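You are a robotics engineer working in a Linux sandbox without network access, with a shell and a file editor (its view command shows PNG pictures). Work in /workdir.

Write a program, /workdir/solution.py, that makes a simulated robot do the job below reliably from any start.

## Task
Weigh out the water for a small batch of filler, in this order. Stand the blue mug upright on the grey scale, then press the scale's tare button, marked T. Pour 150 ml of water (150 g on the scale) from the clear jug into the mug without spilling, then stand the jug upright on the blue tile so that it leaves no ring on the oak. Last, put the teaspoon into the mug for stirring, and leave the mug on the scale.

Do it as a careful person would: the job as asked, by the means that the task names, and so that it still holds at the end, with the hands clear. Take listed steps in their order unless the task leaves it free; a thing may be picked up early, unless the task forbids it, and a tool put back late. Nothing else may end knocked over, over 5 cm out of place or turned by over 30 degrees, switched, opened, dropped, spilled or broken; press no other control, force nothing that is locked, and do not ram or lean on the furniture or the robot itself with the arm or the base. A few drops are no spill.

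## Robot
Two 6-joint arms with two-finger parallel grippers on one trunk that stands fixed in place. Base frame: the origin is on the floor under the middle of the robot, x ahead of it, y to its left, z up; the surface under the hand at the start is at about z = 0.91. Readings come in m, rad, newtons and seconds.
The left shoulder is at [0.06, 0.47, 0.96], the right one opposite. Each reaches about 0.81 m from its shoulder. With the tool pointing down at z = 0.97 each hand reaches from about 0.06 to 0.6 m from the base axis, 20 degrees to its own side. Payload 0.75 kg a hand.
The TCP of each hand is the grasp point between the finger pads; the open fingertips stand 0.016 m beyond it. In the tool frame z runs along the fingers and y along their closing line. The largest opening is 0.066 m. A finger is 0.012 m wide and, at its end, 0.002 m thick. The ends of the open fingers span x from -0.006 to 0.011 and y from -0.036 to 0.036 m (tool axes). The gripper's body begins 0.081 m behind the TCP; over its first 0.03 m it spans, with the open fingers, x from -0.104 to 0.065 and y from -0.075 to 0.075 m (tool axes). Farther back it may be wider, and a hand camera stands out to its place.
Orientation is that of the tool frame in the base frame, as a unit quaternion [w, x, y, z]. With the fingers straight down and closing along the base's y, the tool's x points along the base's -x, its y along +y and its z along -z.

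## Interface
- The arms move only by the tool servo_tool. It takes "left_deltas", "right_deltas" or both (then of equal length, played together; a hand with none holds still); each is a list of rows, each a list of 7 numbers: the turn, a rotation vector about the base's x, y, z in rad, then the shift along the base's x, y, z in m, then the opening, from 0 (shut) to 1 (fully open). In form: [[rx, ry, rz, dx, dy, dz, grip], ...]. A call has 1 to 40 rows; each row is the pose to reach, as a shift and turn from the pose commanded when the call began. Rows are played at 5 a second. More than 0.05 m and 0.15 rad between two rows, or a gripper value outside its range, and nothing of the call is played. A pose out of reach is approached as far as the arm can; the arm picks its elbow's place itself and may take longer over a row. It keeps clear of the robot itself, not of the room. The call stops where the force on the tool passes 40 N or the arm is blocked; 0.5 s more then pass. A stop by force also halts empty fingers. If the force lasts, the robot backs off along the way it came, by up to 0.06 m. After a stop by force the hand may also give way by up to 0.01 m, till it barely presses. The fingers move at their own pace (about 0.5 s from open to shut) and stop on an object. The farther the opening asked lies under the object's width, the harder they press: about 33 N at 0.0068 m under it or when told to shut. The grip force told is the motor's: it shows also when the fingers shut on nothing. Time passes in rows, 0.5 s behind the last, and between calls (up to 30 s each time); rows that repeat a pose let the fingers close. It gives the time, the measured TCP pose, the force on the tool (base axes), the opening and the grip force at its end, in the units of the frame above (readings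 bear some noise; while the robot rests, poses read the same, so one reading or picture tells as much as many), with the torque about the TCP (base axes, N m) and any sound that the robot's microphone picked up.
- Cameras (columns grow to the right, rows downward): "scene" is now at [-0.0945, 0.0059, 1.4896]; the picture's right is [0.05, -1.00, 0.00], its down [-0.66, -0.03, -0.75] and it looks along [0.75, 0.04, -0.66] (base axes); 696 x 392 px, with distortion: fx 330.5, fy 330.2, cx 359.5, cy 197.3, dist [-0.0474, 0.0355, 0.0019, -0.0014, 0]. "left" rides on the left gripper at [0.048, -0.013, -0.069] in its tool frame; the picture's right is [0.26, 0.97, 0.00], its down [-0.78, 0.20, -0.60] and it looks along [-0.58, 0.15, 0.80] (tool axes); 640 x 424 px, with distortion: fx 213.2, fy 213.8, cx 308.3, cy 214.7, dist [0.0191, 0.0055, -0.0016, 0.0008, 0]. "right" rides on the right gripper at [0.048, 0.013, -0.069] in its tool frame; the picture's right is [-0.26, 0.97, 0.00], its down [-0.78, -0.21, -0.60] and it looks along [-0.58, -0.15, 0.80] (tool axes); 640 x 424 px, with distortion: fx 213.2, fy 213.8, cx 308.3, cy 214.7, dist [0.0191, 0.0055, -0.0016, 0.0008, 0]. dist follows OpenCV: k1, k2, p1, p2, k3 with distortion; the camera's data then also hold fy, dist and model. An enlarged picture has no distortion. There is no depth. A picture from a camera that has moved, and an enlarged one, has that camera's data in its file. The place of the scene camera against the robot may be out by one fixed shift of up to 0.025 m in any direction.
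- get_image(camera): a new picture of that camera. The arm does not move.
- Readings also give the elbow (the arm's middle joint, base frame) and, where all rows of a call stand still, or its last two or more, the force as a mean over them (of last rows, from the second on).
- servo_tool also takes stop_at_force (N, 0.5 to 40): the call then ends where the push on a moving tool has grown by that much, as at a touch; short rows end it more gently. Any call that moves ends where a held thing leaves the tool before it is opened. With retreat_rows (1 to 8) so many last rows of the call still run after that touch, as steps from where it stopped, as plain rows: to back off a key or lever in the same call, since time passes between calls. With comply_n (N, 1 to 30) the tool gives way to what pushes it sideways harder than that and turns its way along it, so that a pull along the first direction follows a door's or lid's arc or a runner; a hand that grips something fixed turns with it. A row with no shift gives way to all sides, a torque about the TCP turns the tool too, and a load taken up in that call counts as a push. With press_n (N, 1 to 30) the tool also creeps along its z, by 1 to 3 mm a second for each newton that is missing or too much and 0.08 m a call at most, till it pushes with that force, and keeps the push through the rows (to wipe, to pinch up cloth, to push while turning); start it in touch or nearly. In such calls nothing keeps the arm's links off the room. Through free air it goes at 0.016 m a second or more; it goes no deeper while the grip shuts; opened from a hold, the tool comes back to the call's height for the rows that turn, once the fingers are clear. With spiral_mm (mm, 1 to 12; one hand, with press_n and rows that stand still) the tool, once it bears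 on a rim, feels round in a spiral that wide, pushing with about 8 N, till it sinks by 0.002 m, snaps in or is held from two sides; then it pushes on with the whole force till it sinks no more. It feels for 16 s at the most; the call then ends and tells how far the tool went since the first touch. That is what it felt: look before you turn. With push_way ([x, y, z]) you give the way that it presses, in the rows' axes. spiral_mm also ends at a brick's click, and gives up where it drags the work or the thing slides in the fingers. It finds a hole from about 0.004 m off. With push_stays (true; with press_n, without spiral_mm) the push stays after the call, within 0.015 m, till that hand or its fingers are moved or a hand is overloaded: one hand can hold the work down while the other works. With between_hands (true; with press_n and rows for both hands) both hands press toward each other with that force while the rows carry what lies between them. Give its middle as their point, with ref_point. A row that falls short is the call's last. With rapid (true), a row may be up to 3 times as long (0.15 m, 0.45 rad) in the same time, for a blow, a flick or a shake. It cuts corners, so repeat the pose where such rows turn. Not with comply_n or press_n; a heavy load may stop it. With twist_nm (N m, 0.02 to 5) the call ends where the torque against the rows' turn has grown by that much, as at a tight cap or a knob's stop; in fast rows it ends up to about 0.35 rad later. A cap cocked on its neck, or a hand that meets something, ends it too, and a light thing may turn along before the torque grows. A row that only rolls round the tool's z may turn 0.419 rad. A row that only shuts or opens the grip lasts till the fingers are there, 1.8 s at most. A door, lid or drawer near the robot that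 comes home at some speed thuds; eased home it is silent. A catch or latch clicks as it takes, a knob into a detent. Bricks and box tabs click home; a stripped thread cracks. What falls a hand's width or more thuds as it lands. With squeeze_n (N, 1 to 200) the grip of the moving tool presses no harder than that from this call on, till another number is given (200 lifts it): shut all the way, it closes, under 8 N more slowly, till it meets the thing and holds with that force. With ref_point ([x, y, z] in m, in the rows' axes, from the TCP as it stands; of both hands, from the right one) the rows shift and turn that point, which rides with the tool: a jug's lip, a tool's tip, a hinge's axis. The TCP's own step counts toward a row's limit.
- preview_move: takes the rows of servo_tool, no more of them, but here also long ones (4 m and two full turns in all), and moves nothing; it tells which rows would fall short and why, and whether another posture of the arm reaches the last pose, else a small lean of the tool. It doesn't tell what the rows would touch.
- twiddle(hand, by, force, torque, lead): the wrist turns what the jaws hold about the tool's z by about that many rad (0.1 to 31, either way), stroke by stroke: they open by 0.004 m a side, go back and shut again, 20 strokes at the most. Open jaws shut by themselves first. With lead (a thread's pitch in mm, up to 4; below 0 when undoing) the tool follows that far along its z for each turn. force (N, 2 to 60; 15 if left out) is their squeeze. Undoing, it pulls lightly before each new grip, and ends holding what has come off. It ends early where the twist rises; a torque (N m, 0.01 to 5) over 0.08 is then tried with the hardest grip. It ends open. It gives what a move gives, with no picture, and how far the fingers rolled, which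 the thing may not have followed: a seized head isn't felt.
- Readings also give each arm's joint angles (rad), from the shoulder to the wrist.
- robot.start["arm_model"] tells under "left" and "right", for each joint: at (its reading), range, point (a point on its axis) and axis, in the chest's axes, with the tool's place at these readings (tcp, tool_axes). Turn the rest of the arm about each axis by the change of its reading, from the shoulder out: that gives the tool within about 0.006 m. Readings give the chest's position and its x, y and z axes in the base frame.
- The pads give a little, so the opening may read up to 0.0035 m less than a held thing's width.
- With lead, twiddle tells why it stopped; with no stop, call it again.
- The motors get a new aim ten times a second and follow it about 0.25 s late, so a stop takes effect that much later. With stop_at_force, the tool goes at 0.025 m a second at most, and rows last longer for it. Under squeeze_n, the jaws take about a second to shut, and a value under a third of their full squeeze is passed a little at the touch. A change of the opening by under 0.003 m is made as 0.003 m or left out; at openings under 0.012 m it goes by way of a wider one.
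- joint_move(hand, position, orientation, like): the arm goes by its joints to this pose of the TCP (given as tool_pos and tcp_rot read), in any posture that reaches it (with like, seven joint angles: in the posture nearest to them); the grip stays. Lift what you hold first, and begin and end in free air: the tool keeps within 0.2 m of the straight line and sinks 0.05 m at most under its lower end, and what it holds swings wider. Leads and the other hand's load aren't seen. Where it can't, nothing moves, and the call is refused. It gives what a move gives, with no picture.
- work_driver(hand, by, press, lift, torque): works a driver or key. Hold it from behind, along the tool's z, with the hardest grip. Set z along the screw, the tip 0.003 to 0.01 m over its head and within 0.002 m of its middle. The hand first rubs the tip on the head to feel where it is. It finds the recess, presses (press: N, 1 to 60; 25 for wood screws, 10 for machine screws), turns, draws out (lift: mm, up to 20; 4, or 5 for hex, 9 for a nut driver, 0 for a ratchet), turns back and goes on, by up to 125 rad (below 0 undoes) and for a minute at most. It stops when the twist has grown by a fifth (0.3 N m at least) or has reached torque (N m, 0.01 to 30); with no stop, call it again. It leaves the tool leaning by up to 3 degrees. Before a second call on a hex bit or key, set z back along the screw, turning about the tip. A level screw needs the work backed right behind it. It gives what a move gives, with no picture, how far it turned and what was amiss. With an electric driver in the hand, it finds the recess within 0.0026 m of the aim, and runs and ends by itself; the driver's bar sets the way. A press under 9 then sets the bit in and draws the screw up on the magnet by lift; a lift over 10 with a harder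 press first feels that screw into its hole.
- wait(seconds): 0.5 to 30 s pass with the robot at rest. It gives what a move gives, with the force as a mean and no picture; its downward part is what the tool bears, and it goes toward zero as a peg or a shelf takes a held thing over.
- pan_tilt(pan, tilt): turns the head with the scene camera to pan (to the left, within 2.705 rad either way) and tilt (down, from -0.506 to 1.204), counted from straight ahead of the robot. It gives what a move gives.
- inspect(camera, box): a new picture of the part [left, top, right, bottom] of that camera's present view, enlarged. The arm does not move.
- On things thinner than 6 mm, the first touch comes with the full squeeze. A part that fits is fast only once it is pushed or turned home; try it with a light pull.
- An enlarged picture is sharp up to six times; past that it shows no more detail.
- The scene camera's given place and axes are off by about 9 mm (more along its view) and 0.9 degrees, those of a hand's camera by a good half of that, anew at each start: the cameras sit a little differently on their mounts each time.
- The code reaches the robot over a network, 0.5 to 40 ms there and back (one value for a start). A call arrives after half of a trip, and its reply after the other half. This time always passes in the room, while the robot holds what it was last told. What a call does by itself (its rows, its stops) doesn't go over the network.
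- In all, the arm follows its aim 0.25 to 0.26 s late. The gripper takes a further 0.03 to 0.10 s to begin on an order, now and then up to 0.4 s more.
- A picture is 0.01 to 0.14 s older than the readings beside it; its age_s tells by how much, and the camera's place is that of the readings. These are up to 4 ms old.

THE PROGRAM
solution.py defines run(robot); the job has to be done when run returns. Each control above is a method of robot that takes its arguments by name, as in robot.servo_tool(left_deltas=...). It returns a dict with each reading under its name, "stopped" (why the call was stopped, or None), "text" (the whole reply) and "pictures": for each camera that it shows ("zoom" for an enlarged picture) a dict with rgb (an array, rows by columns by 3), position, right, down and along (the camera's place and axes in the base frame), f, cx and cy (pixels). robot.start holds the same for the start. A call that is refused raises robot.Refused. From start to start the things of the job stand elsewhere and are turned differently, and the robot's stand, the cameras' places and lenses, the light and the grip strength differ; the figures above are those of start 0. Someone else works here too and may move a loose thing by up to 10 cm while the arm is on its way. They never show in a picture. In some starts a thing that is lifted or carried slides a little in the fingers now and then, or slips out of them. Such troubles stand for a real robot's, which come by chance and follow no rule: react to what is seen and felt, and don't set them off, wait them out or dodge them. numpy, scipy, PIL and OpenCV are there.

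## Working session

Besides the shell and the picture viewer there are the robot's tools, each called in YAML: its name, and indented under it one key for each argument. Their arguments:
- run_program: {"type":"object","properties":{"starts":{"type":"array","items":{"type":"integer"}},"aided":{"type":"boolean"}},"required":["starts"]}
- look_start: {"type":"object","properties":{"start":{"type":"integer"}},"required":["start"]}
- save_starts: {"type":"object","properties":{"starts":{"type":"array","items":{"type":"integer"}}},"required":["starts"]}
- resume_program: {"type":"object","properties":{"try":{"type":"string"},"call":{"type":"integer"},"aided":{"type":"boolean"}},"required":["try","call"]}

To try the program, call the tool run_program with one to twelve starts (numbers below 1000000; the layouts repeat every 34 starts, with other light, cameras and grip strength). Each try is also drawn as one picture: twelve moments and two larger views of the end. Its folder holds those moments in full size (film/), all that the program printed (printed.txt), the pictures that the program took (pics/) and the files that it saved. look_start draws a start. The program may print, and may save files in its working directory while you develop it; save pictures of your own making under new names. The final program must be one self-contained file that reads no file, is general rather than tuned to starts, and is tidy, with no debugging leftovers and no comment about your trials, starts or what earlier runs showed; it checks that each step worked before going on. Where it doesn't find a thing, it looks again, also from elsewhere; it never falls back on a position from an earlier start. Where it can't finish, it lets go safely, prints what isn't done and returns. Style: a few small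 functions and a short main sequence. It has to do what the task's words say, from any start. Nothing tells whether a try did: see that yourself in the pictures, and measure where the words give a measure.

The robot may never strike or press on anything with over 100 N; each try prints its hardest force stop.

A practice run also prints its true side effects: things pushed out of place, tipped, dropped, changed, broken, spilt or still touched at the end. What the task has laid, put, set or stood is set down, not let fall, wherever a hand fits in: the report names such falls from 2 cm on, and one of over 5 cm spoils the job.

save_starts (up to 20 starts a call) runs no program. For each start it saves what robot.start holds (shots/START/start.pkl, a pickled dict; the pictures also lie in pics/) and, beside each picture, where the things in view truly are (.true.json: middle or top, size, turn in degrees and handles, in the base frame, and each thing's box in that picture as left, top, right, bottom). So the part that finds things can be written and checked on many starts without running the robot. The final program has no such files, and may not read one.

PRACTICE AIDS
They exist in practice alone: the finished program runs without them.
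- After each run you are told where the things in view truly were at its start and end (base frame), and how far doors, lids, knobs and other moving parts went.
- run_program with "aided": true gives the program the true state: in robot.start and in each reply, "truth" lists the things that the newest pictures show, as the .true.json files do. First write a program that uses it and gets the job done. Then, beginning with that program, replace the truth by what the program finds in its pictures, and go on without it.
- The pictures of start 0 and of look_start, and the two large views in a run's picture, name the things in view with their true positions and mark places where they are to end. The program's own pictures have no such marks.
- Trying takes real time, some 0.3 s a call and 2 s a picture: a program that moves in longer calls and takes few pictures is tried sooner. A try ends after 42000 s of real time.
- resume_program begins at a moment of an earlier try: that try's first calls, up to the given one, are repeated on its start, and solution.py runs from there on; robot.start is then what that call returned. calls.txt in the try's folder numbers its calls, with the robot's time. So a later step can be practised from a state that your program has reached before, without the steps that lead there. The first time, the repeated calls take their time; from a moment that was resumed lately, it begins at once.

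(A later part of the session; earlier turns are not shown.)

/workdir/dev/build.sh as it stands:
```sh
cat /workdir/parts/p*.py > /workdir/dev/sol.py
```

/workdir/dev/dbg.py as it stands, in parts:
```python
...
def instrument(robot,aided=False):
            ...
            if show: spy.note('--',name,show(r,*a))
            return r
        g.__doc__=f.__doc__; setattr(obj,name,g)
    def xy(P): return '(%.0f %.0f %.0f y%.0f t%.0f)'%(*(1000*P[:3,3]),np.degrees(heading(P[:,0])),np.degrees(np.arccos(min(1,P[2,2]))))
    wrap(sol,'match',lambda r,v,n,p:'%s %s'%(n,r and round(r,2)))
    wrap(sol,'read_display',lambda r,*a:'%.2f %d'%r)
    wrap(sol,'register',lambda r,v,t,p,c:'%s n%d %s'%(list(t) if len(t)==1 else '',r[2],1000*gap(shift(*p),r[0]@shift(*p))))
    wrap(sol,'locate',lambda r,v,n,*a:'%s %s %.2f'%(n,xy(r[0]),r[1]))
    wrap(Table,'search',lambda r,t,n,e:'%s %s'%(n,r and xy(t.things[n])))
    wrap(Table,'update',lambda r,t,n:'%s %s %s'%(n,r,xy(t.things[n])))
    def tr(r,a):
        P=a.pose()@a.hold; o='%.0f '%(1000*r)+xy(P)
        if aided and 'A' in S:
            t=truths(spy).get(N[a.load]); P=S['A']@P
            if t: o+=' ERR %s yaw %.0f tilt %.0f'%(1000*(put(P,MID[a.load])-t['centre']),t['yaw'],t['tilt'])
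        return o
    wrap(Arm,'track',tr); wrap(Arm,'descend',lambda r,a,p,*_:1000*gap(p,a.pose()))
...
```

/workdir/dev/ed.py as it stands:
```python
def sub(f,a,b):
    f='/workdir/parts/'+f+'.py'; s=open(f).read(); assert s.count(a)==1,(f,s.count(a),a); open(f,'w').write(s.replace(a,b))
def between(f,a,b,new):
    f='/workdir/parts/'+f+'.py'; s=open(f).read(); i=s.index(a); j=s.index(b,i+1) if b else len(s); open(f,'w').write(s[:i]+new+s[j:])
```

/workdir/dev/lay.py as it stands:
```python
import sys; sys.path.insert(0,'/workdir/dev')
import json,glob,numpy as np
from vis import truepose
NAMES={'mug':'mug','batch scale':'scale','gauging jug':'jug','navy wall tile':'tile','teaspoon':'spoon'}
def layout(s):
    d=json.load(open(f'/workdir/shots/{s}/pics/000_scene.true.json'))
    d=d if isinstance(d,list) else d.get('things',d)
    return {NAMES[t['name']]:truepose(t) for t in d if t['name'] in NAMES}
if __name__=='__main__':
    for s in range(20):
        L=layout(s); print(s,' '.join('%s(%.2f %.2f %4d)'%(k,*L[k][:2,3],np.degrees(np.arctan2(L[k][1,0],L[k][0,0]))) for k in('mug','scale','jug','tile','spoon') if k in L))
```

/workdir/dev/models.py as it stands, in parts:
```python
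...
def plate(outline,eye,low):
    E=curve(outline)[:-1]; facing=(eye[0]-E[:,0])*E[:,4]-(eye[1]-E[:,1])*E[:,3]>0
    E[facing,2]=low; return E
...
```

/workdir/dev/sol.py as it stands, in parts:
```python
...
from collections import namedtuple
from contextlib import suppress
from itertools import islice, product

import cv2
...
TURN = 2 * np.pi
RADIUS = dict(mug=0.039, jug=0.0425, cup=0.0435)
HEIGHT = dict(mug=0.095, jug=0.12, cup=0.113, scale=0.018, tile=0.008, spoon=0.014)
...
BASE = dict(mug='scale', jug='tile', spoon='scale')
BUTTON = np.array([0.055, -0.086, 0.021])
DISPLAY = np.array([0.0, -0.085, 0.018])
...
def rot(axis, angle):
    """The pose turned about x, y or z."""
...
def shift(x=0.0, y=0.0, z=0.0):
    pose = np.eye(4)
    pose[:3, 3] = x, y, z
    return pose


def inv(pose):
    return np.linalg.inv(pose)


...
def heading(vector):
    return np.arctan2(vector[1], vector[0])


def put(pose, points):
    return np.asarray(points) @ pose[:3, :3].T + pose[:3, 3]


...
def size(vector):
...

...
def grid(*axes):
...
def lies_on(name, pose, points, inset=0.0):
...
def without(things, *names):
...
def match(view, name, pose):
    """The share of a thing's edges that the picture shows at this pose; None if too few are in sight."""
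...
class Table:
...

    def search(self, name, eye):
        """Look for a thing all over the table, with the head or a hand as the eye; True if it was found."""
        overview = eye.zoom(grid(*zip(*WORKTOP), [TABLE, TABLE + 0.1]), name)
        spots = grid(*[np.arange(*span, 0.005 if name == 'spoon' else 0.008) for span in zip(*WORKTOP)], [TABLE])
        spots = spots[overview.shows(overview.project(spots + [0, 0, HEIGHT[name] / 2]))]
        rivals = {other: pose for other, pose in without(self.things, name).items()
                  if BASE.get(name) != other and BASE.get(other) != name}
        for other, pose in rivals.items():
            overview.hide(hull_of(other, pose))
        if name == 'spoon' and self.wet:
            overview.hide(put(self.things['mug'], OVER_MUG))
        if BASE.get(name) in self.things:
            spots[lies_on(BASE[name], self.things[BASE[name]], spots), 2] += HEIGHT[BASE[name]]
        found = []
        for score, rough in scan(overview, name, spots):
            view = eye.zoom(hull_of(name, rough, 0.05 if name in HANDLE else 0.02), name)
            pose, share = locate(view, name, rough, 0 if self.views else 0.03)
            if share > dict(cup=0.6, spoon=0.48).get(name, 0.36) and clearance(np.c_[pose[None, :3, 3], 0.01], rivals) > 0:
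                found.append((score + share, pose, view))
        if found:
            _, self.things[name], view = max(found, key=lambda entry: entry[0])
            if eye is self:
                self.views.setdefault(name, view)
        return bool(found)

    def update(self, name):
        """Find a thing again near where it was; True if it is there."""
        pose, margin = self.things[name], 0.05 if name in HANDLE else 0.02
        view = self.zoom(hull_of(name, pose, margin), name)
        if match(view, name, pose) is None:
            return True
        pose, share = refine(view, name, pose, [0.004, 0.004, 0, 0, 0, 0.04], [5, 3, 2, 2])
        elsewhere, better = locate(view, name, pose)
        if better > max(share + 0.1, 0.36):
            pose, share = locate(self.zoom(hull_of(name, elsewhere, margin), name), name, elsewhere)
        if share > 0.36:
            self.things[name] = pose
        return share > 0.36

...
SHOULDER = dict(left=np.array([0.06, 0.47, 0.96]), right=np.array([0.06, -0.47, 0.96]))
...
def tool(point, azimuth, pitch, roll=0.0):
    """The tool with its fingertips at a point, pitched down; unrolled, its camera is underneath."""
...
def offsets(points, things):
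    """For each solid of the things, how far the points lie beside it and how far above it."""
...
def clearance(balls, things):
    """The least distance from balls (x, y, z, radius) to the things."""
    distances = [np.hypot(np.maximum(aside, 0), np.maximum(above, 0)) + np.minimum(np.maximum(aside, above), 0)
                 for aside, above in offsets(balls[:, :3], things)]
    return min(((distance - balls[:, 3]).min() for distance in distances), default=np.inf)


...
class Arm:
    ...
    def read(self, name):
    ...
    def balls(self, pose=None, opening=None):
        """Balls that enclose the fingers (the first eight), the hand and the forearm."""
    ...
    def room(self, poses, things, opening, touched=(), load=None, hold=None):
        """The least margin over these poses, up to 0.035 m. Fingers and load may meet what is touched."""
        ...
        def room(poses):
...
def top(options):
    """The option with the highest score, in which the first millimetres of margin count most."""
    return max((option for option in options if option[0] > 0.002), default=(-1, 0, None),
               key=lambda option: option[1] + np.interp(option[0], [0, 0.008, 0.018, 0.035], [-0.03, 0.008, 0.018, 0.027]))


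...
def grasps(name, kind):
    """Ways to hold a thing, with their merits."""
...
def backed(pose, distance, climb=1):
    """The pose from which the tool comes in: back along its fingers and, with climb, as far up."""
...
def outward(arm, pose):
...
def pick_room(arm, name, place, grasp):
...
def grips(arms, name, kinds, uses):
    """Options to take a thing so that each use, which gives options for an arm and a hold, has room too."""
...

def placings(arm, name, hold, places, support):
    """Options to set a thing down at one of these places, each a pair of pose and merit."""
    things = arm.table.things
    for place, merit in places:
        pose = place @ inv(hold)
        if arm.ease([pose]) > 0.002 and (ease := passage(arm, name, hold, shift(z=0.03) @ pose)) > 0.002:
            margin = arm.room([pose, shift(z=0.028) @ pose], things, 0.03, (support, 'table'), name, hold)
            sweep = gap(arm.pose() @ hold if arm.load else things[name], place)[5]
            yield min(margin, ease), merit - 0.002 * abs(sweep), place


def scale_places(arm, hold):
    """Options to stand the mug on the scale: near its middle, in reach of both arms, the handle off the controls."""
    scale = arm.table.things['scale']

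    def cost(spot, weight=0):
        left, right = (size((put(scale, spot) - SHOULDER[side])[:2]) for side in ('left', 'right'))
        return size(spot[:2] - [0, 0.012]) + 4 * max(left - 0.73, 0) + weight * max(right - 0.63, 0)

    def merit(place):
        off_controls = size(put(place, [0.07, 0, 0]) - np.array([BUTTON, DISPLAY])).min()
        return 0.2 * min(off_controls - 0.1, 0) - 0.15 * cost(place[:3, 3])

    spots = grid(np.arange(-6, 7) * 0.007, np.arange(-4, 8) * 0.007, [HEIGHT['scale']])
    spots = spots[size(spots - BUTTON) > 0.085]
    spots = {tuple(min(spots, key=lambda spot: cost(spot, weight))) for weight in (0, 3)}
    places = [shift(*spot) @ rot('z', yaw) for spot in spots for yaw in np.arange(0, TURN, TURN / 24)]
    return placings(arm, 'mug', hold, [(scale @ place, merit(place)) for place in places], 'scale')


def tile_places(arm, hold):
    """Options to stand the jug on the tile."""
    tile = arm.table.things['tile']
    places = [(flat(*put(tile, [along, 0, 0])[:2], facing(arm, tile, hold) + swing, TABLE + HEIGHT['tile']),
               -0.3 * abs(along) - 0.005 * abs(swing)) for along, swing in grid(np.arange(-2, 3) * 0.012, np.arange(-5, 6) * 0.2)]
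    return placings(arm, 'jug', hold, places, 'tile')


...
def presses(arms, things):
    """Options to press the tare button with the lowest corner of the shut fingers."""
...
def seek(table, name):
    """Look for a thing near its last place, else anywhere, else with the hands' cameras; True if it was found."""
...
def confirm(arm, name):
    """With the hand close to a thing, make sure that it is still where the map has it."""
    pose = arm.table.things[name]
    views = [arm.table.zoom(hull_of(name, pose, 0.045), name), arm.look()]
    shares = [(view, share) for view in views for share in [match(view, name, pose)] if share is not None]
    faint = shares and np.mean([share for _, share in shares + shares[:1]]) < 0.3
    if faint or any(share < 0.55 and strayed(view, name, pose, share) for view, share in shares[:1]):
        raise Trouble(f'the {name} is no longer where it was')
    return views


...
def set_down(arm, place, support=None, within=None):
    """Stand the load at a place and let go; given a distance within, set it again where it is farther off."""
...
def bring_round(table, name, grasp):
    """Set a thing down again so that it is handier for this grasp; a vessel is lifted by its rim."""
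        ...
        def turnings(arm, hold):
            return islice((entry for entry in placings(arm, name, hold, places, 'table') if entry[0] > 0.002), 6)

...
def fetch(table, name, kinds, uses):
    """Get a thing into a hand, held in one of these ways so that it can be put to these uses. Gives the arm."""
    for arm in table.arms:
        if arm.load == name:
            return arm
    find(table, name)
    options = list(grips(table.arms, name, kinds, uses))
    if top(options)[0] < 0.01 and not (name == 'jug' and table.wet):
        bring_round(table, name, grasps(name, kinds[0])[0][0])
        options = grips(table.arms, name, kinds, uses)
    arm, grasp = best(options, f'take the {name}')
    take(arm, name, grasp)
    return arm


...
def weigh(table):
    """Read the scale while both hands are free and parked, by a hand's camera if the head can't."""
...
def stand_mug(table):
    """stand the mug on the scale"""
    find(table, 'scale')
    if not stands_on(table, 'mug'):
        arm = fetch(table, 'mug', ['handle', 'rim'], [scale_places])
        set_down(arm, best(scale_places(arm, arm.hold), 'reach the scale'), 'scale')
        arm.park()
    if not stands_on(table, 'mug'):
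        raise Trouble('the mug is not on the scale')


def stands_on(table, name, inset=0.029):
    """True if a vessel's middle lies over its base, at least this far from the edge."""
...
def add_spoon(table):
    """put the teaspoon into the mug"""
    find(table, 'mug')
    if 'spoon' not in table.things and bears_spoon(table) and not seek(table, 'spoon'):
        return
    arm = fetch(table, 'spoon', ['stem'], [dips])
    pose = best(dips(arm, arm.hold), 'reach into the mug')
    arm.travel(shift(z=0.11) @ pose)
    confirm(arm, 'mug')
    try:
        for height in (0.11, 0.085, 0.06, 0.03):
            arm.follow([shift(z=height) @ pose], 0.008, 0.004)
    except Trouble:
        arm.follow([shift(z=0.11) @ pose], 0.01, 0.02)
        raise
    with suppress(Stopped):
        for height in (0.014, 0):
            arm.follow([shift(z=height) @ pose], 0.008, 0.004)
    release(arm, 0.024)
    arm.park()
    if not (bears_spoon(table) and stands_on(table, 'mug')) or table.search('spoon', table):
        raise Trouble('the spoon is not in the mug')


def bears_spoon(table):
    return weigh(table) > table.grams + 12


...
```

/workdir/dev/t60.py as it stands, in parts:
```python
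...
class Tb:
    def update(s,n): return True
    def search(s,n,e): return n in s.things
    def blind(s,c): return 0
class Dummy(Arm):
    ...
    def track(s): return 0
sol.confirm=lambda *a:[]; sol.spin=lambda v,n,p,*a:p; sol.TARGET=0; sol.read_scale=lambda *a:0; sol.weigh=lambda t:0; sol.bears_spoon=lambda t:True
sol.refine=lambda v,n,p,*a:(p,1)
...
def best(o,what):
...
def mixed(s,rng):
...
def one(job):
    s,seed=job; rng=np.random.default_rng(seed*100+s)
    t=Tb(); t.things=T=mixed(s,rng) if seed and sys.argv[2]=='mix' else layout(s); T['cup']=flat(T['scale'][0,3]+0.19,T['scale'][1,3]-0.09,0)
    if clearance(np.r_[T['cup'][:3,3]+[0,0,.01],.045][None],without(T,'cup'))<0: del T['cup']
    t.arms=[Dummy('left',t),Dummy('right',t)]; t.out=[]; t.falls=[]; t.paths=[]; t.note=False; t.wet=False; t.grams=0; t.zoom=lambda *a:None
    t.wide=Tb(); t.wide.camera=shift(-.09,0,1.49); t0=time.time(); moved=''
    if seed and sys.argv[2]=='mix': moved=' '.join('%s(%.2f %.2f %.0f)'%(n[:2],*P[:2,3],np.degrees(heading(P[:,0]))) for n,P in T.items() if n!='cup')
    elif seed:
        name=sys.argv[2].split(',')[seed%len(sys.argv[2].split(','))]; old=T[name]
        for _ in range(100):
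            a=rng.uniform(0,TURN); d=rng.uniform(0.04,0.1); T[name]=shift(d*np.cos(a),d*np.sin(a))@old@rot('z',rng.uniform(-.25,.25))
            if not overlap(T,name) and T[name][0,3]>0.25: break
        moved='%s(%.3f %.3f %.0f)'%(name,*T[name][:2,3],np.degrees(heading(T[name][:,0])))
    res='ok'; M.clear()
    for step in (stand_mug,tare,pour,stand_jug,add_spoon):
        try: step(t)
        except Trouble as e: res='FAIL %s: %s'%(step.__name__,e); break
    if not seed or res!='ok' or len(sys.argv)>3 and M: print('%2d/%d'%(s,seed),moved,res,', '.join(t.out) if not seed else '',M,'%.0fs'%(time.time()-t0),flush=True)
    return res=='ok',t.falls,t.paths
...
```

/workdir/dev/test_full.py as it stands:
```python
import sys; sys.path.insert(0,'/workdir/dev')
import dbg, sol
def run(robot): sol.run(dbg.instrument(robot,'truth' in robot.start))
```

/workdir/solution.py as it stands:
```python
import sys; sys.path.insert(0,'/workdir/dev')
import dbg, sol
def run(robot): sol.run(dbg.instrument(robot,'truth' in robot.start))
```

```bash
cd /workdir && cp -r parts dev/parts_ctx11 && python - <<'E'
import sys; sys.path.insert(0,'dev')
from ed import *
sub('p4','''    """The least distance from balls (x, y, z, radius) to the things."""
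    distances = [np.hypot(np.maximum(aside, 0), np.maximum(above, 0)) + np.minimum(np.maximum(aside, above), 0)
                 for aside, above in offsets(balls[:, :3], things)]
    return min(((distance - balls[:, 3]).min() for distance in distances), default=np.inf)
''','''    """The least distance to the things from a set of balls (x, y, z, radius), or from each of several sets."""
    least = np.inf
    for aside, above in offsets(balls[..., :3], things):
        distances = np.hypot(np.maximum(aside, 0), np.maximum(above, 0)) + np.minimum(np.maximum(aside, above), 0)
        least = np.minimum(least, (distances - balls[..., 3]).min(-1))
    return least
''')
between('p6','def scale_places(arm, hold):','def tile_places(','''def scale_places(table):
    """Places for the mug, with merits: near the scale's middle, in reach of both arms, and clear of the controls."""
    scale = table.things['scale']
    margins, hands = map(np.array, zip(*[(margin, np.vstack([arm.balls(pose, 0), arm.balls(backed(pose, 0.05), 0)]))
                                         for margin, _, (arm, pose) in presses(table.arms, without(table.things, 'mug'))]))

    def cost(place, weight=0):
        left, right = (size(((scale @ place)[:3, 3] - SHOULDER[side])[:2]) for side in ('left', 'right'))
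        press = np.minimum(margins, clearance(hands, dict(mug=scale @ place))).max()
        return (size(place[:2, 3] - [0, 0.012]) + 4 * max(left - 0.73, 0) + weight * max(right - 0.63, 0)
                + 12 * max(0.01 - press, 0))

    def merit(place):
        off_controls = size(put(place, [0.07, 0, 0]) - np.array([BUTTON, DISPLAY])).min()
        return 0.2 * min(off_controls - 0.1, 0) - 0.25 * cost(place)

    spots = [shift(*spot) @ rot('z', heading(spot - BUTTON)) for spot in grid(
        np.arange(-6, 7) * 0.007, np.arange(-4, 8) * 0.007, [HEIGHT['scale']]) if size(spot - BUTTON) > 0.085]
    chosen = {np.argmin([cost(spot, weight) for spot in spots]) for weight in (0, 1.4, 3)}
    places = [spots[k] @ rot('z', yaw) for k in chosen for yaw in np.arange(0, TURN, TURN / 24)]
    return [(scale @ place, merit(place)) for place in places]


''')
sub('p7','''        arm = fetch(table, 'mug', ['handle', 'rim'], [scale_places])
        set_down(arm, best(scale_places(arm, arm.hold), 'reach the scale'), 'scale')
''','''        settings = partial(placings, 'mug', scale_places(table), 'scale')
        arm = fetch(table, 'mug', ['handle', 'rim'], [settings])
        set_down(arm, best(settings(arm, arm.hold), 'reach the scale'), 'scale')
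''')
sub('p6','def placings(arm, name, hold, places, support):','def placings(name, places, support, arm, hold):')
sub('p6',"placings(arm, 'jug', hold, places, 'tile')","placings('jug', places, 'tile', arm, hold)")
sub('p7',"placings(arm, name, hold, places, 'table')","placings(name, places, 'table', arm, hold)")
sub('p1','from contextlib import suppress\n','from contextlib import suppress\nfrom functools import partial\n')
# confirm: a loaded hand's camera is mostly covered
sub('p7','''    shares = [(view, share) for view in views for share in [match(view, name, pose)] if share is not None]
''','''    clear = views[:1] if arm.load in RADIUS else views
    shares = [(view, share) for view in clear for share in [match(view, name, pose)] if share is not None]
''')
# update: a mere turn of the handle needs more evidence
sub('p3','''        if better > max(share + 0.1, 0.36):
''','''        if better > max(share + (0.1 if size((elsewhere - pose)[:2, 3]) > 0.003 else 0.18), 0.36):
''')
# spoon on the scale
sub('p3','''    def search(self, name, eye):
        """Look for a thing all over the table, with the head or a hand as the eye; True if it was found."""
''','''    def search(self, name, eye, anywhere=True):
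        """Look for a thing anywhere or on its base, with the head or a hand as the eye; True if it was found."""
''')
sub('p3','''            spots[lies_on(BASE[name], self.things[BASE[name]], spots), 2] += HEIGHT[BASE[name]]
''','''            on_base = lies_on(BASE[name], self.things[BASE[name]], spots)
            spots = (spots + on_base[:, None] * [0, 0, HEIGHT[BASE[name]]])[on_base | anywhere]
''')
sub('p7','''    if 'spoon' not in table.things and bears_spoon(table) and not seek(table, 'spoon'):
''','''    if 'spoon' not in table.things and holds_spoon(table):
''')
sub('p7','''    if not (bears_spoon(table) and stands_on(table, 'mug')) or table.search('spoon', table):
''','''    if not (stands_on(table, 'mug') and holds_spoon(table)):
''')
sub('p7','''def bears_spoon(table):
    return weigh(table) > table.grams + 12
''','''def holds_spoon(table):
    """True if the scale bears the spoon, and not on its bare plate."""
    return weigh(table) > table.grams + 15 and not table.search('spoon', table, anywhere=False)
''')
E
sh dev/build.sh; python dev/lint.py | tail -5
sed -i 's/sol.bears_spoon=lambda t:True/sol.holds_spoon=lambda t:True/; s/def search(s,n,e)/def search(s,n,e,**k)/' dev/t60.py
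sed -i "s/wrap(Table,'search',lambda r,t,n,e:/wrap(Table,'search',lambda r,t,n,e,*_:/" dev/dbg.py
python - <<'E'
import re
p='/workdir/dev/t60.py'; s=open(p).read()
s=s.replace("    if not seed or res!='ok'","    if 'mug' in T: t.out.append('off %.0f %.0f'%tuple(1000*put(inv(T['scale']),T['mug'][:3,3])[:2]))\n    if not seed or res!='ok'")
open(p,'w').write(s)
E
time OMP_NUM_THREADS=1 python dev/t60.py "[0]" | sort -n | sed 's/n[0-9]* [0-9]*\/[0-9]*, //g' | cut -c1-200
```

```text
unused ['_', '__init__']
undefined []
zoom unused locals {'name'}
1727 lines; longest 132 over 120: 18
 0/0  ok r mug p0.75, l jug p0.50 loop+1.72, r spoon p1.40, off -0 14 [] 6s
 1/0  ok r mug p0.75, r mug p0.60, l jug p1.20, l jug p0.35 loop-1.92, r spoon p1.40, off -42 -28 [] 7s
 2/0  ok r mug p1.20, r mug p0.60, l jug p0.70 loop-1.72, l spoon p1.40, off -0 14 [] 9s
 3/0  ok r mug p0.90, l jug p1.20, l jug p0.35 loop-1.72, r spoon p1.40, off 42 0 [] 11s
 4/0  ok r mug p1.20, r mug p0.60, l jug p0.35 loop-1.72, l spoon p1.57, off -21 21 [] 6s
 5/0  ok r mug p0.75, l jug p1.20, l jug p0.50 loop-1.72, r spoon p1.40, off 0 14 [] 8s
 6/0  ok r mug p1.45, r mug p0.75, l jug p0.70 loop+1.72, l spoon p1.40, off 0 14 [] 9s
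 7/0  ok r mug p0.90, l jug p0.50 loop+1.72, r spoon p1.40, off 42 0 [] 6s
 8/0  ok r mug p1.20, r mug p0.60, l jug p1.20, l jug p0.35 loop-1.72, r spoon p1.40, off 7 -14 [] 11s
 9/0  ok r mug p1.05, r mug p0.60, l jug p0.70 loop-1.92, l spoon p1.57, off 0 14 [] 7s
10/0  ok r mug p0.90, l jug p0.50 loop-1.72, l spoon p1.40, off -0 14 [] 4s
11/0  ok r mug p0.75, l jug p0.50 loop-1.72, r spoon p1.40, off 0 14 [] 5s
12/0  ok r mug p0.90, l jug p0.35 loop-1.72, r spoon p1.57, off 0 14 [] 5s
13/0  ok r mug p1.05, l jug p1.20, l jug p0.35 loop-1.72, r spoon p1.40, off 0 21 [] 8s
14/0  ok r mug p0.90, l jug p0.50 loop+1.72, l spoon p1.00, off 0 14 [] 5s
15/0  ok r mug p1.20, l jug p1.45, l jug p0.50 loop-1.72, r spoon p1.40, off 0 14 [] 10s
16/0  ok r mug p0.90, l jug p0.50 loop+1.72, r spoon p1.40, off 21 -7 [] 6s
17/0  ok r mug p1.05, r mug p0.75, l jug p1.20, l jug p0.35 loop-1.72, r spoon p1.40, off -42 -28 [] 9s
18/0  ok r mug p0.60, l jug p0.35 loop-1.92, l spoon p1.40, off -42 -28 [] 3s
19/0  ok r mug p1.20, l jug p1.20, l jug p0.35 loop-1.72, r spoon p1.40, off -42 -28 [] 7s
20 of 20 falls mean 31 >50: 0.03 >70: 0.02 n 80
real	1m13.393s
user	2m20.095s
sys	0m1.199s
```

```bash
cd /workdir && time OMP_NUM_THREADS=1 timeout 570 python dev/t60.py "range(1,6)" mix > /tmp/mix.txt; cut -c1-200 /tmp/mix.txt
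```

```text
 4/1 sc(0.66 -0.00 45) mu(0.71 -0.23 149) ju(0.51 0.17 24) ti(0.72 0.28 79) sp(0.41 0.08 96) FAIL tare: there is no way to press the tare button  ['prbu:-1000'] 2s
 1/2 sc(0.68 -0.12 -147) mu(0.73 -0.38 -165) ju(0.63 0.17 -178) ti(0.74 0.16 -78) sp(0.46 -0.14 76) FAIL pour: there is no way to take the jug  ['taju:-1000'] 3s
13/2 sc(0.56 -0.10 29) mu(0.61 -0.34 10) ju(0.44 0.07 -89) ti(0.71 0.13 -119) sp(0.41 -0.19 -53) FAIL pour: there is no way to take the jug  ['taju:-1000'] 7s
19/2 sc(0.52 -0.18 -54) mu(0.43 -0.45 62) ju(0.42 0.14 175) ti(0.59 0.11 22) sp(0.29 -0.15 18) FAIL pour: there is no way to take the jug  ['taju:-1000'] 7s
 1/3 sc(0.66 -0.13 -26) mu(0.69 -0.38 15) ju(0.49 0.05 107) ti(0.69 0.24 -87) sp(0.41 -0.05 156) FAIL pour: there is no way to take the jug  ['taju:-1000'] 3s
18/3 sc(0.64 0.04 169) mu(0.61 -0.18 -154) ju(0.50 0.23 -72) ti(0.77 0.30 -157) sp(0.43 0.09 -51) FAIL tare: there is no way to press the tare button  ['prbu:-1000'] 1s
12/5 sc(0.59 -0.04 84) mu(0.42 -0.24 177) ju(0.44 0.16 -97) ti(0.72 0.23 -40) sp(0.37 -0.09 96) FAIL tare: there is no way to press the tare button  ['prbu:-1000'] 2s
93 of 100 falls mean 30 >50: 0.03 >70: 0.01 n 79
real	5m57.394s
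user	11m42.516s
sys	0m4.557s
```

```bash
cd /workdir && cat dev/t74.py | head -40; cat > dev/t79.py <<'E'
import sys; sys.argv=['','[0]','mix']+sys.argv[1:]; sys.path.insert(0,'dev')
import t60; from t60 import *
s,seed=map(int,sys.argv[3:5])
_f=sol.fetch
def fetch(table,name,kinds,uses):
    if name=='jug':
        T=table.things; arm=table.arms[0]
        print('mug',T['mug'][:2,3],np.degrees(heading(T['mug'][:,0])),'L',size((T['mug'][:3,3]-SHOULDER['left'])[:2]))
        def show():
            for g,m in grasps('jug','loop'):
                print('  yaw %.2f pitch %.2f pick %.3f'%(heading(g.pose[:,2]),np.arcsin(-g.pose[2,2]),pick_room(arm,'jug',T['jug'],g)),['%.3f'%top(u(arm,inv(g.pose)))[0] for u in uses])
        show()
        try: return _f(table,name,kinds,uses)
        finally:
            if 'jug' in T: print('jug',T['jug'][:2,3],np.degrees(heading(T['jug'][:,0]))); show()
    return _f(table,name,kinds,uses)
sol.fetch=fetch
one((s,seed))
E
OMP_NUM_THREADS=1 python dev/t79.py 19 2 & OMP_NUM_THREADS=1 python dev/t79.py 13 2 > /tmp/b.txt; wait; cat /tmp/b.txt
```

```text
import sys; sys.path.insert(0,'/workdir/dev')
from t60 import *
import t60
wp=sol.watched_pours
def spy(arm):
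    o=list(wp(arm)); m,w,(way,lip,busy)=top(o); T=arm.table.things
    print('D %.3f margin %.0f lip %.2f swing %.2f'%(size((T['mug'][:3,3]-SHOULDER['left'])[:2]),1000*m,lip-np.pi,(way-lip-facing(arm,T['mug'],arm.hold)+np.pi)%TURN-np.pi),'on scale',np.round(put(inv(T['scale']),T['mug'][:3,3]),3))
    print('   r',[int(1000*size(wrist_of('left',p))) for p in pour_poses(arm,way,lip,arm.hold)], 'tip',[int(100*solve('left',p)[4]) for p in pour_poses(arm,way,lip,arm.hold)])
    for m,w,(way,lip,busy) in sorted(o,key=lambda e:-e[0])[:2]: print('   alt %.0f merit %.0f lip %.2f'%(1000*m,1000*w,lip-np.pi))
    return o
sol.watched_pours=spy
for s in eval(sys.argv[1]): one((s,0))
mug [ 0.50344018 -0.13533203] 64.73696483408746 L 0.7503772792467822
  yaw -1.72 pitch 0.35 pick -0.026 ['-1.000', '0.016']
  yaw -1.72 pitch 0.50 pick -0.018 ['-1.000', '0.020']
  yaw -1.72 pitch 0.70 pick -0.007 ['-1.000', '0.029']
  yaw -1.92 pitch 0.35 pick -0.012 ['-1.000', '0.035']
  yaw -1.92 pitch 0.50 pick -0.007 ['-1.000', '0.035']
  yaw -1.92 pitch 0.70 pick 0.000 ['-1.000', '0.035']
  yaw 1.72 pitch 0.35 pick 0.035 ['0.019', '0.035']
  yaw 1.72 pitch 0.50 pick 0.033 ['0.004', '0.035']
  yaw 1.72 pitch 0.70 pick 0.027 ['-1.000', '0.035']
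  yaw 1.92 pitch 0.35 pick 0.033 ['0.022', '0.035']
  yaw 1.92 pitch 0.50 pick 0.035 ['0.013', '0.035']
  yaw 1.92 pitch 0.70 pick 0.035 ['-1.000', '0.035']
jug [0.43633842 0.16017317] 108.09306281745567
  yaw -1.72 pitch 0.35 pick 0.035 ['-1.000', '0.035']
  yaw -1.72 pitch 0.50 pick 0.033 ['-1.000', '0.035']
  yaw -1.72 pitch 0.70 pick 0.027 ['-1.000', '0.035']
  yaw -1.92 pitch 0.35 pick 0.035 ['-1.000', '0.035']
  yaw -1.92 pitch 0.50 pick 0.035 ['-1.000', '0.035']
  yaw -1.92 pitch 0.70 pick 0.035 ['-1.000', '0.035']
  yaw 1.72 pitch 0.35 pick -0.016 ['0.019', '0.015']
  yaw 1.72 pitch 0.50 pick -0.011 ['0.004', '0.025']
  yaw 1.72 pitch 0.70 pick -0.003 ['-1.000', '0.031']
  yaw 1.92 pitch 0.35 pick -0.007 ['0.023', '0.035']
  yaw 1.92 pitch 0.50 pick -0.002 ['0.013', '0.035']
  yaw 1.92 pitch 0.70 pick 0.004 ['-1.000', '0.035']
19/2 sc(0.52 -0.18 -54) mu(0.43 -0.45 62) ju(0.42 0.14 175) ti(0.59 0.11 22) sp(0.29 -0.15 18) FAIL pour: there is no way to take the jug  ['taju:-1000'] 10s
mug [ 0.53967854 -0.0809518 ] 27.134158946067785 L 0.7305062530323324
  yaw -1.72 pitch 0.35 pick -0.191 ['-1.000', '-1.000']
  yaw -1.72 pitch 0.50 pick -0.184 ['-1.000', '-1.000']
  yaw -1.72 pitch 0.70 pick -0.170 ['-1.000', '-1.000']
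  yaw -1.92 pitch 0.35 pick -0.211 ['-1.000', '-1.000']
  yaw -1.92 pitch 0.50 pick -0.203 ['-1.000', '-1.000']
  yaw -1.92 pitch 0.70 pick -0.187 ['-1.000', '-1.000']
  yaw 1.72 pitch 0.35 pick 0.001 ['0.002', '0.009']
  yaw 1.72 pitch 0.50 pick 0.014 ['0.007', '0.016']
  yaw 1.72 pitch 0.70 pick 0.008 ['0.003', '0.006']
  yaw 1.92 pitch 0.35 pick 0.002 ['0.005', '0.015']
  yaw 1.92 pitch 0.50 pick -0.001 ['0.011', '0.018']
  yaw 1.92 pitch 0.70 pick -0.011 ['0.003', '0.018']
jug [0.38889834 0.12082643] 32.752483705898676
  yaw -1.72 pitch 0.35 pick 0.035 ['-1.000', '0.009']
  yaw -1.72 pitch 0.50 pick 0.033 ['-1.000', '0.016']
  yaw -1.72 pitch 0.70 pick 0.027 ['-1.000', '0.006']
  yaw -1.92 pitch 0.35 pick 0.035 ['-1.000', '0.015']
  yaw -1.92 pitch 0.50 pick 0.035 ['-1.000', '0.018']
  yaw -1.92 pitch 0.70 pick 0.035 ['-1.000', '0.018']
  yaw 1.72 pitch 0.35 pick -0.125 ['-1.000', '-1.000']
  yaw 1.72 pitch 0.50 pick -0.116 ['-1.000', '-1.000']
  yaw 1.72 pitch 0.70 pick -0.099 ['-1.000', '-1.000']
  yaw 1.92 pitch 0.35 pick -0.128 ['-1.000', '-1.000']
  yaw 1.92 pitch 0.50 pick -0.119 ['-1.000', '-1.000']
  yaw 1.92 pitch 0.70 pick -0.101 ['-1.000', '-1.000']
13/2 sc(0.56 -0.10 29) mu(0.61 -0.34 10) ju(0.44 0.07 -89) ti(0.71 0.13 -119) sp(0.41 -0.19 -53) FAIL pour: there is no way to take the jug  ['taju:-1000'] 9s
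```

```bash
cd /workdir && cat > dev/t80.py <<'E'
import sys; sys.path.insert(0,'/workdir/dev')
from t60 import *
import t60
wp=sol.watched_pours
def spy(arm):
    o=list(wp(arm)); m,w,(way,lip,busy)=top(o); T=arm.table.things; out=outward(arm,T['mug'])
    d=lambda a:np.degrees((a+np.pi)%TURN-np.pi)
    print('D %.3f margin %.0f lip %.2f side %+.0f jug at %.0f handle at %.0f watch %s'%(size((T['mug'][:3,3]-SHOULDER['left'])[:2]),1000*m,lip-np.pi,np.sign(arm.hold[1,3]),d(way+np.pi-out),d(heading(T['mug'][:,0])-out),busy is not None),flush=True)
    return o
sol.watched_pours=spy
from multiprocessing import Pool
Pool(2).map(one,[(s,0) for s in range(20)],1)
E
OMP_NUM_THREADS=1 python dev/t80.py | grep "^D" | sort
```

```text
D 0.552 margin 34 lip 0.00 side +1 jug at -101 handle at -64 watch False
D 0.619 margin 20 lip 0.00 side -1 jug at 113 handle at -74 watch False
D 0.636 margin 24 lip -0.23 side -1 jug at 96 handle at -76 watch False
D 0.659 margin 20 lip 0.00 side -1 jug at 98 handle at -109 watch True
D 0.663 margin 27 lip -0.23 side -1 jug at 120 handle at 150 watch False
D 0.679 margin 11 lip 0.69 side +1 jug at -82 handle at -111 watch True
D 0.683 margin 12 lip 0.00 side -1 jug at 106 handle at -117 watch False
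D 0.694 margin 27 lip 0.46 side +1 jug at -106 handle at -2 watch False
D 0.697 margin 28 lip 0.46 side +1 jug at -106 handle at -138 watch True
D 0.700 margin 30 lip -0.46 side -1 jug at 106 handle at -78 watch False
D 0.701 margin 32 lip 0.46 side +1 jug at -106 handle at -3 watch False
D 0.704 margin 33 lip -0.46 side -1 jug at 106 handle at -96 watch False
D 0.726 margin 25 lip -0.46 side -1 jug at 105 handle at -82 watch False
D 0.729 margin 15 lip -0.69 side -1 jug at 92 handle at -94 watch True
D 0.729 margin 25 lip -0.46 side -1 jug at 105 handle at -121 watch True
D 0.729 margin 25 lip -0.46 side -1 jug at 105 handle at 67 watch False
D 0.730 margin 25 lip -0.46 side -1 jug at 105 handle at -112 watch False
D 0.746 margin 24 lip -0.46 side -1 jug at 105 handle at -121 watch True
D 0.749 margin 21 lip -0.46 side -1 jug at 105 handle at 157 watch False
D 0.776 margin 8 lip -0.69 side -1 jug at 101 handle at -69 watch False
```

```bash
cd /workdir && python - <<'E'
import sys; sys.path.insert(0,'dev')
from ed import *
between('p6','def scale_places(table):','def tile_places(','''def scale_places(table):
    """Places for the mug, with merits: near the scale's middle, in both arms' reach, clear of button and jug."""
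    things, scale = table.things, table.things['scale']
    pourer, setter = sorted(table.arms, key=lambda arm: SHOULDER[arm.side] @ (things['mug'] - things['jug'])[:3, 3])
    jug_side = outward(pourer, scale) + 1.83 * np.sign(SHOULDER[pourer.side][1])
    options = list(presses(table.arms, without(things, 'mug')))
    margins = np.array([margin for margin, _, _ in options])
    hands = np.array([np.vstack([arm.balls(pose, 0), arm.balls(backed(pose, 0.05), 0)]) for _, _, (arm, pose) in options])

    def cost(place, weight=0):
        pouring, setting = (size((place[:3, 3] - SHOULDER[arm.side])[:2]) for arm in (pourer, setter))
        pressing = np.minimum(margins, clearance(hands, dict(mug=place))).max()
        return (size((place[:3, 3] - put(scale, [0, 0.012, 0]))[:2]) + 4 * max(pouring - 0.73, 0)
                + weight * max(setting - 0.63, 0) + 12 * max(0.01 - pressing, 0))

    def merit(place):
        off_controls = size(put(place, [0.07, 0, 0]) - put(scale, [BUTTON, DISPLAY])).min()
        under_jug = max(np.cos(heading(place[:, 0]) - jug_side) - 0.4, 0)
        return 0.2 * min(off_controls - 0.1, 0) - 0.04 * under_jug - 0.25 * cost(place)

    spots = grid(np.arange(-6, 7) * 0.007, np.arange(-4, 8) * 0.007, [HEIGHT['scale']])
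    spots = [scale @ shift(*spot) @ rot('z', heading(spot - BUTTON)) for spot in spots if size(spot - BUTTON) > 0.085]
    chosen = {np.argmin([cost(spot, weight) for spot in spots]) for weight in (0, 1.4, 3)}
    places = [spots[k] @ rot('z', yaw) for k in chosen for yaw in np.arange(0, TURN, TURN / 24)]
    return [(place, merit(place)) for place in places]


''')
between('p7','''    options = list(grips(table.arms, name, kinds, uses))
''','''    arm, grasp = best(options, f'take the {name}')''','''    options, ways = list(grips(table.arms, name, kinds, uses)), grasps(name, kinds[0])
    for enough, (grasp, _) in ((0.01, ways[0]), (0.002, ways[len(ways) // 2])):
        if max(margin for margin, _, _ in options) < enough and not (name == 'jug' and table.wet):
            bring_round(table, name, grasp)
            options = list(grips(table.arms, name, kinds, uses))
''')
sub('p6','[0, 0.008, 0.018, 0.035], [-0.03, 0.008, 0.018, 0.027]','[0, 0.008, 0.018, 0.035], [-0.05, 0.008, 0.018, 0.027]')
E
sh dev/build.sh; python dev/lint.py | tail -3
OMP_NUM_THREADS=1 python dev/t79.py 19 2 | tail -1 & OMP_NUM_THREADS=1 python dev/t79.py 13 2 | tail -1; wait
time OMP_NUM_THREADS=1 python dev/t60.py "[0]" | sort -n | sed 's/n[0-9]* [0-9]*\/[0-9]*, //g' | cut -c1-200
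```

```text
undefined []
zoom unused locals {'name'}
1732 lines; longest 132 over 120: 18
mug [ 0.50344018 -0.13533203] 124.73696483408752 L 0.7503772792467822
mug [ 0.53967854 -0.0809518 ] -17.865841053932204 L 0.7305062530323324
 0/0  ok r mug p0.75, l jug p0.50 loop+1.72, r spoon p1.40, off -0 14 [] 6s
 1/0  ok r mug p0.75, r mug p0.60, l jug p1.20, l jug p0.35 loop-1.92, r spoon p1.40, off -42 -28 [] 7s
 2/0  ok r mug p1.20, r mug p0.60, l jug p0.70 loop-1.72, l spoon p1.40, off -0 14 [] 10s
 3/0  ok r mug p0.90, l jug p1.20, l jug p0.35 loop-1.72, r spoon p1.40, off 42 0 [] 11s
 4/0  ok r mug p1.20, r mug p0.60, l jug p0.35 loop-1.72, l spoon p1.57, off -21 21 [] 6s
 5/0  ok r mug p0.75, l jug p1.20, l jug p0.50 loop-1.72, r spoon p1.40, off 0 14 [] 7s
 6/0  ok r mug p1.45, r mug p0.75, l jug p0.70 loop+1.72, l spoon p1.40, off 0 14 [] 8s
 7/0  ok r mug p0.90, l jug p0.50 loop+1.72, r spoon p1.40, off 42 0 [] 5s
 8/0  ok r mug p1.20, r mug p0.60, l jug p1.20, l jug p0.35 loop-1.72, r spoon p1.40, off 7 -14 [] 11s
 9/0  ok r mug p1.05, r mug p0.60, l jug p0.70 loop-1.92, l spoon p1.57, off 0 14 [] 7s
10/0  ok r mug p0.90, l jug p0.50 loop-1.72, l spoon p1.40, off -0 14 [] 5s
11/0  ok r mug p0.75, l jug p0.50 loop-1.72, r spoon p1.40, off 0 14 [] 5s
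12/0  ok r mug p0.90, l jug p0.35 loop-1.72, r spoon p1.57, off 0 14 [] 5s
13/0  ok r mug p1.05, l jug p1.20, l jug p0.35 loop-1.72, r spoon p1.40, off 0 21 [] 7s
14/0  ok r mug p0.90, l jug p0.50 loop+1.72, l spoon p1.00, off 0 14 [] 5s
15/0  ok r mug p1.20, l jug p1.45, l jug p0.35 loop-1.72, r spoon p1.40, off 0 14 [] 10s
16/0  ok r mug p0.90, l jug p0.50 loop+1.72, r spoon p1.40, off 21 -7 [] 6s
17/0  ok r mug p1.05, r mug p0.75, l jug p1.20, l jug p0.35 loop-1.72, r spoon p1.40, off -42 -28 [] 10s
18/0  ok r mug p0.60, l jug p0.35 loop-1.92, l spoon p1.40, off -42 -28 [] 3s
19/0  ok r mug p1.20, l jug p1.20, l jug p0.35 loop-1.72, r spoon p1.40, off -42 -28 [] 7s
20 of 20 falls mean 31 >50: 0.03 >70: 0.02 n 79Traceback (most recent call last):
  File "/workdir/dev/t79.py", line 18, in <module>
    one((s,seed))
    ~~~^^^^^^^^^^
  File "/workdir/dev/t60.py", line 67, in one
    try: step(t)
         ~~~~^^^
  File "/workdir/dev/sol.py", line 1620, in stand_jug
    arm = fetch(table, 'jug', ['loop'], [tile_places])
  File "/workdir/dev/t79.py", line 12, in fetch
    show()
    ~~~~^^
  File "/workdir/dev/t79.py", line 11, in show
    print('  yaw %.2f pitch %.2f pick %.3f'%(heading(g.pose[:,2]),np.arcsin(-g.pose[2,2]),pick_room(arm,'jug',T['jug'],g)),['%.3f'%top(u(arm,inv(g.pose)))[0] for u in uses])
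                                                                                                              ~^^^^^^^
KeyError: 'jug'
Traceback (most recent call last):
  File "/workdir/dev/t79.py", line 18, in <module>
    one((s,seed))
    ~~~^^^^^^^^^^
  File "/workdir/dev/t60.py", line 67, in one
    try: step(t)
         ~~~~^^^
  File "/workdir/dev/sol.py", line 1620, in stand_jug
    arm = fetch(table, 'jug', ['loop'], [tile_places])
  File "/workdir/dev/t79.py", line 12, in fetch
    show()
    ~~~~^^
  File "/workdir/dev/t79.py", line 11, in show
    print('  yaw %.2f pitch %.2f pick %.3f'%(heading(g.pose[:,2]),np.arcsin(-g.pose[2,2]),pick_room(arm,'jug',T['jug'],g)),['%.3f'%top(u(arm,inv(g.pose)))[0] for u in uses])
                                                                                                              ~^^^^^^^
KeyError: 'jug'

real	1m13.693s
user	2m20.208s
sys	0m1.234s
```

```bash
cd /workdir && cat > dev/t81.py <<'E'
import sys; sys.argv=['','[0]','mix']; sys.path.insert(0,'dev')
import t60; from t60 import *
def presses2(arms, things):
    button = things['scale'] @ shift(*BUTTON)
    for arm, swing, pitch, roll in product(arms, np.arange(-8, 9) * 0.15, np.arange(0.65, 1.6, 0.13), np.arange(-4,5)*0.35):
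        pose = tool(button[:3, 3], outward(arm, button) + swing, pitch, roll)
        pose = pose @ shift(*(np.tanh(4 * pose[2, :2]) * [0.004, 0.002]))
        yield arm.room([pose, backed(pose, 0.05)], things, 0, ('scale', 'table')), 0, (arm.side,round(swing,2),round(pitch,2),round(roll,2))
def job(j):
    s,seed=j; rng=np.random.default_rng(seed*100+s); T=mixed(s,rng); t=Tb(); t.things=T; t.arms=[Dummy('left',t),Dummy('right',t)]
    b=put(T['scale'],BUTTON); d=min(size((b-SHOULDER[k])[:2]) for k in SHOULDER)
    if d>0.75: return
    pl=max(scale_places(t),key=lambda e:e[1])[0]; T['mug']=pl
    m=max(o[0] for o in presses(t.arms,T))
    if m<0.007: print(s,seed,'d %.3f margin %.3f'%(d,m),'wider',max(presses2(t.arms,T),key=lambda o:o[0]),'no jug %.3f'%max(o[0] for o in presses(t.arms,without(T,'jug'))),flush=True)
    return 1
from multiprocessing import Pool
R=Pool(2).map(job,[(s,k) for k in range(1,16) for s in range(20)]); print(sum(r or 0 for r in R))
E
time OMP_NUM_THREADS=1 python dev/t81.py
```

```text
0 3 d 0.731 margin 0.005 wider (np.float64(0.006096922424434499), 0, ('left', np.float64(0.15), np.float64(0.65), np.float64(0.7))) no jug 0.013
5 1 d 0.743 margin 0.005 wider (np.float64(0.004761921446655844), 0, ('left', np.float64(-0.15), np.float64(0.65), np.float64(-1.4))) no jug 0.005
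8 1 d 0.748 margin 0.004 wider (np.float64(0.0044028964591672866), 0, ('left', np.float64(0.0), np.float64(0.65), np.float64(-1.4))) no jug 0.004
17 1 d 0.714 margin 0.003 wider (np.float64(0.004015637416624456), 0, ('left', np.float64(-0.45), np.float64(0.65), np.float64(-0.35))) no jug 0.024
18 3 d 0.640 margin -0.001 wider (np.float64(0.0036742694996380054), 0, ('left', np.float64(1.05), np.float64(0.65), np.float64(-0.35))) no jug 0.035
19 3 d 0.668 margin 0.006 wider (np.float64(0.012346826717231887), 0, ('right', np.float64(0.75), np.float64(0.65), np.float64(1.05))) no jug 0.006
2 4 d 0.714 margin 0.004 wider (np.float64(0.004146539286216481), 0, ('left', np.float64(-0.3), np.float64(0.78), np.float64(0.0))) no jug 0.004
17 5 d 0.745 margin 0.004 wider (np.float64(0.005392415353230548), 0, ('right', np.float64(0.0), np.float64(0.65), np.float64(1.4))) no jug 0.004
12 8 d 0.741 margin 0.006 wider (np.float64(0.006262743128719474), 0, ('left', np.float64(0.0), np.float64(0.65), np.float64(0.35))) no jug 0.007
19 15 d 0.633 margin 0.005 wider (np.float64(0.004831152944565746), 0, ('right', np.float64(-0.9), np.float64(0.91), np.float64(0.7))) no jug 0.005
287
real	2m39.168s
user	4m42.145s
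sys	0m32.061s
```

```bash
cd /workdir && cp dev/test_full.py solution.py && python -c "import ast;ast.parse(open('dev/sol.py').read())"
```

```text
(no output)
```

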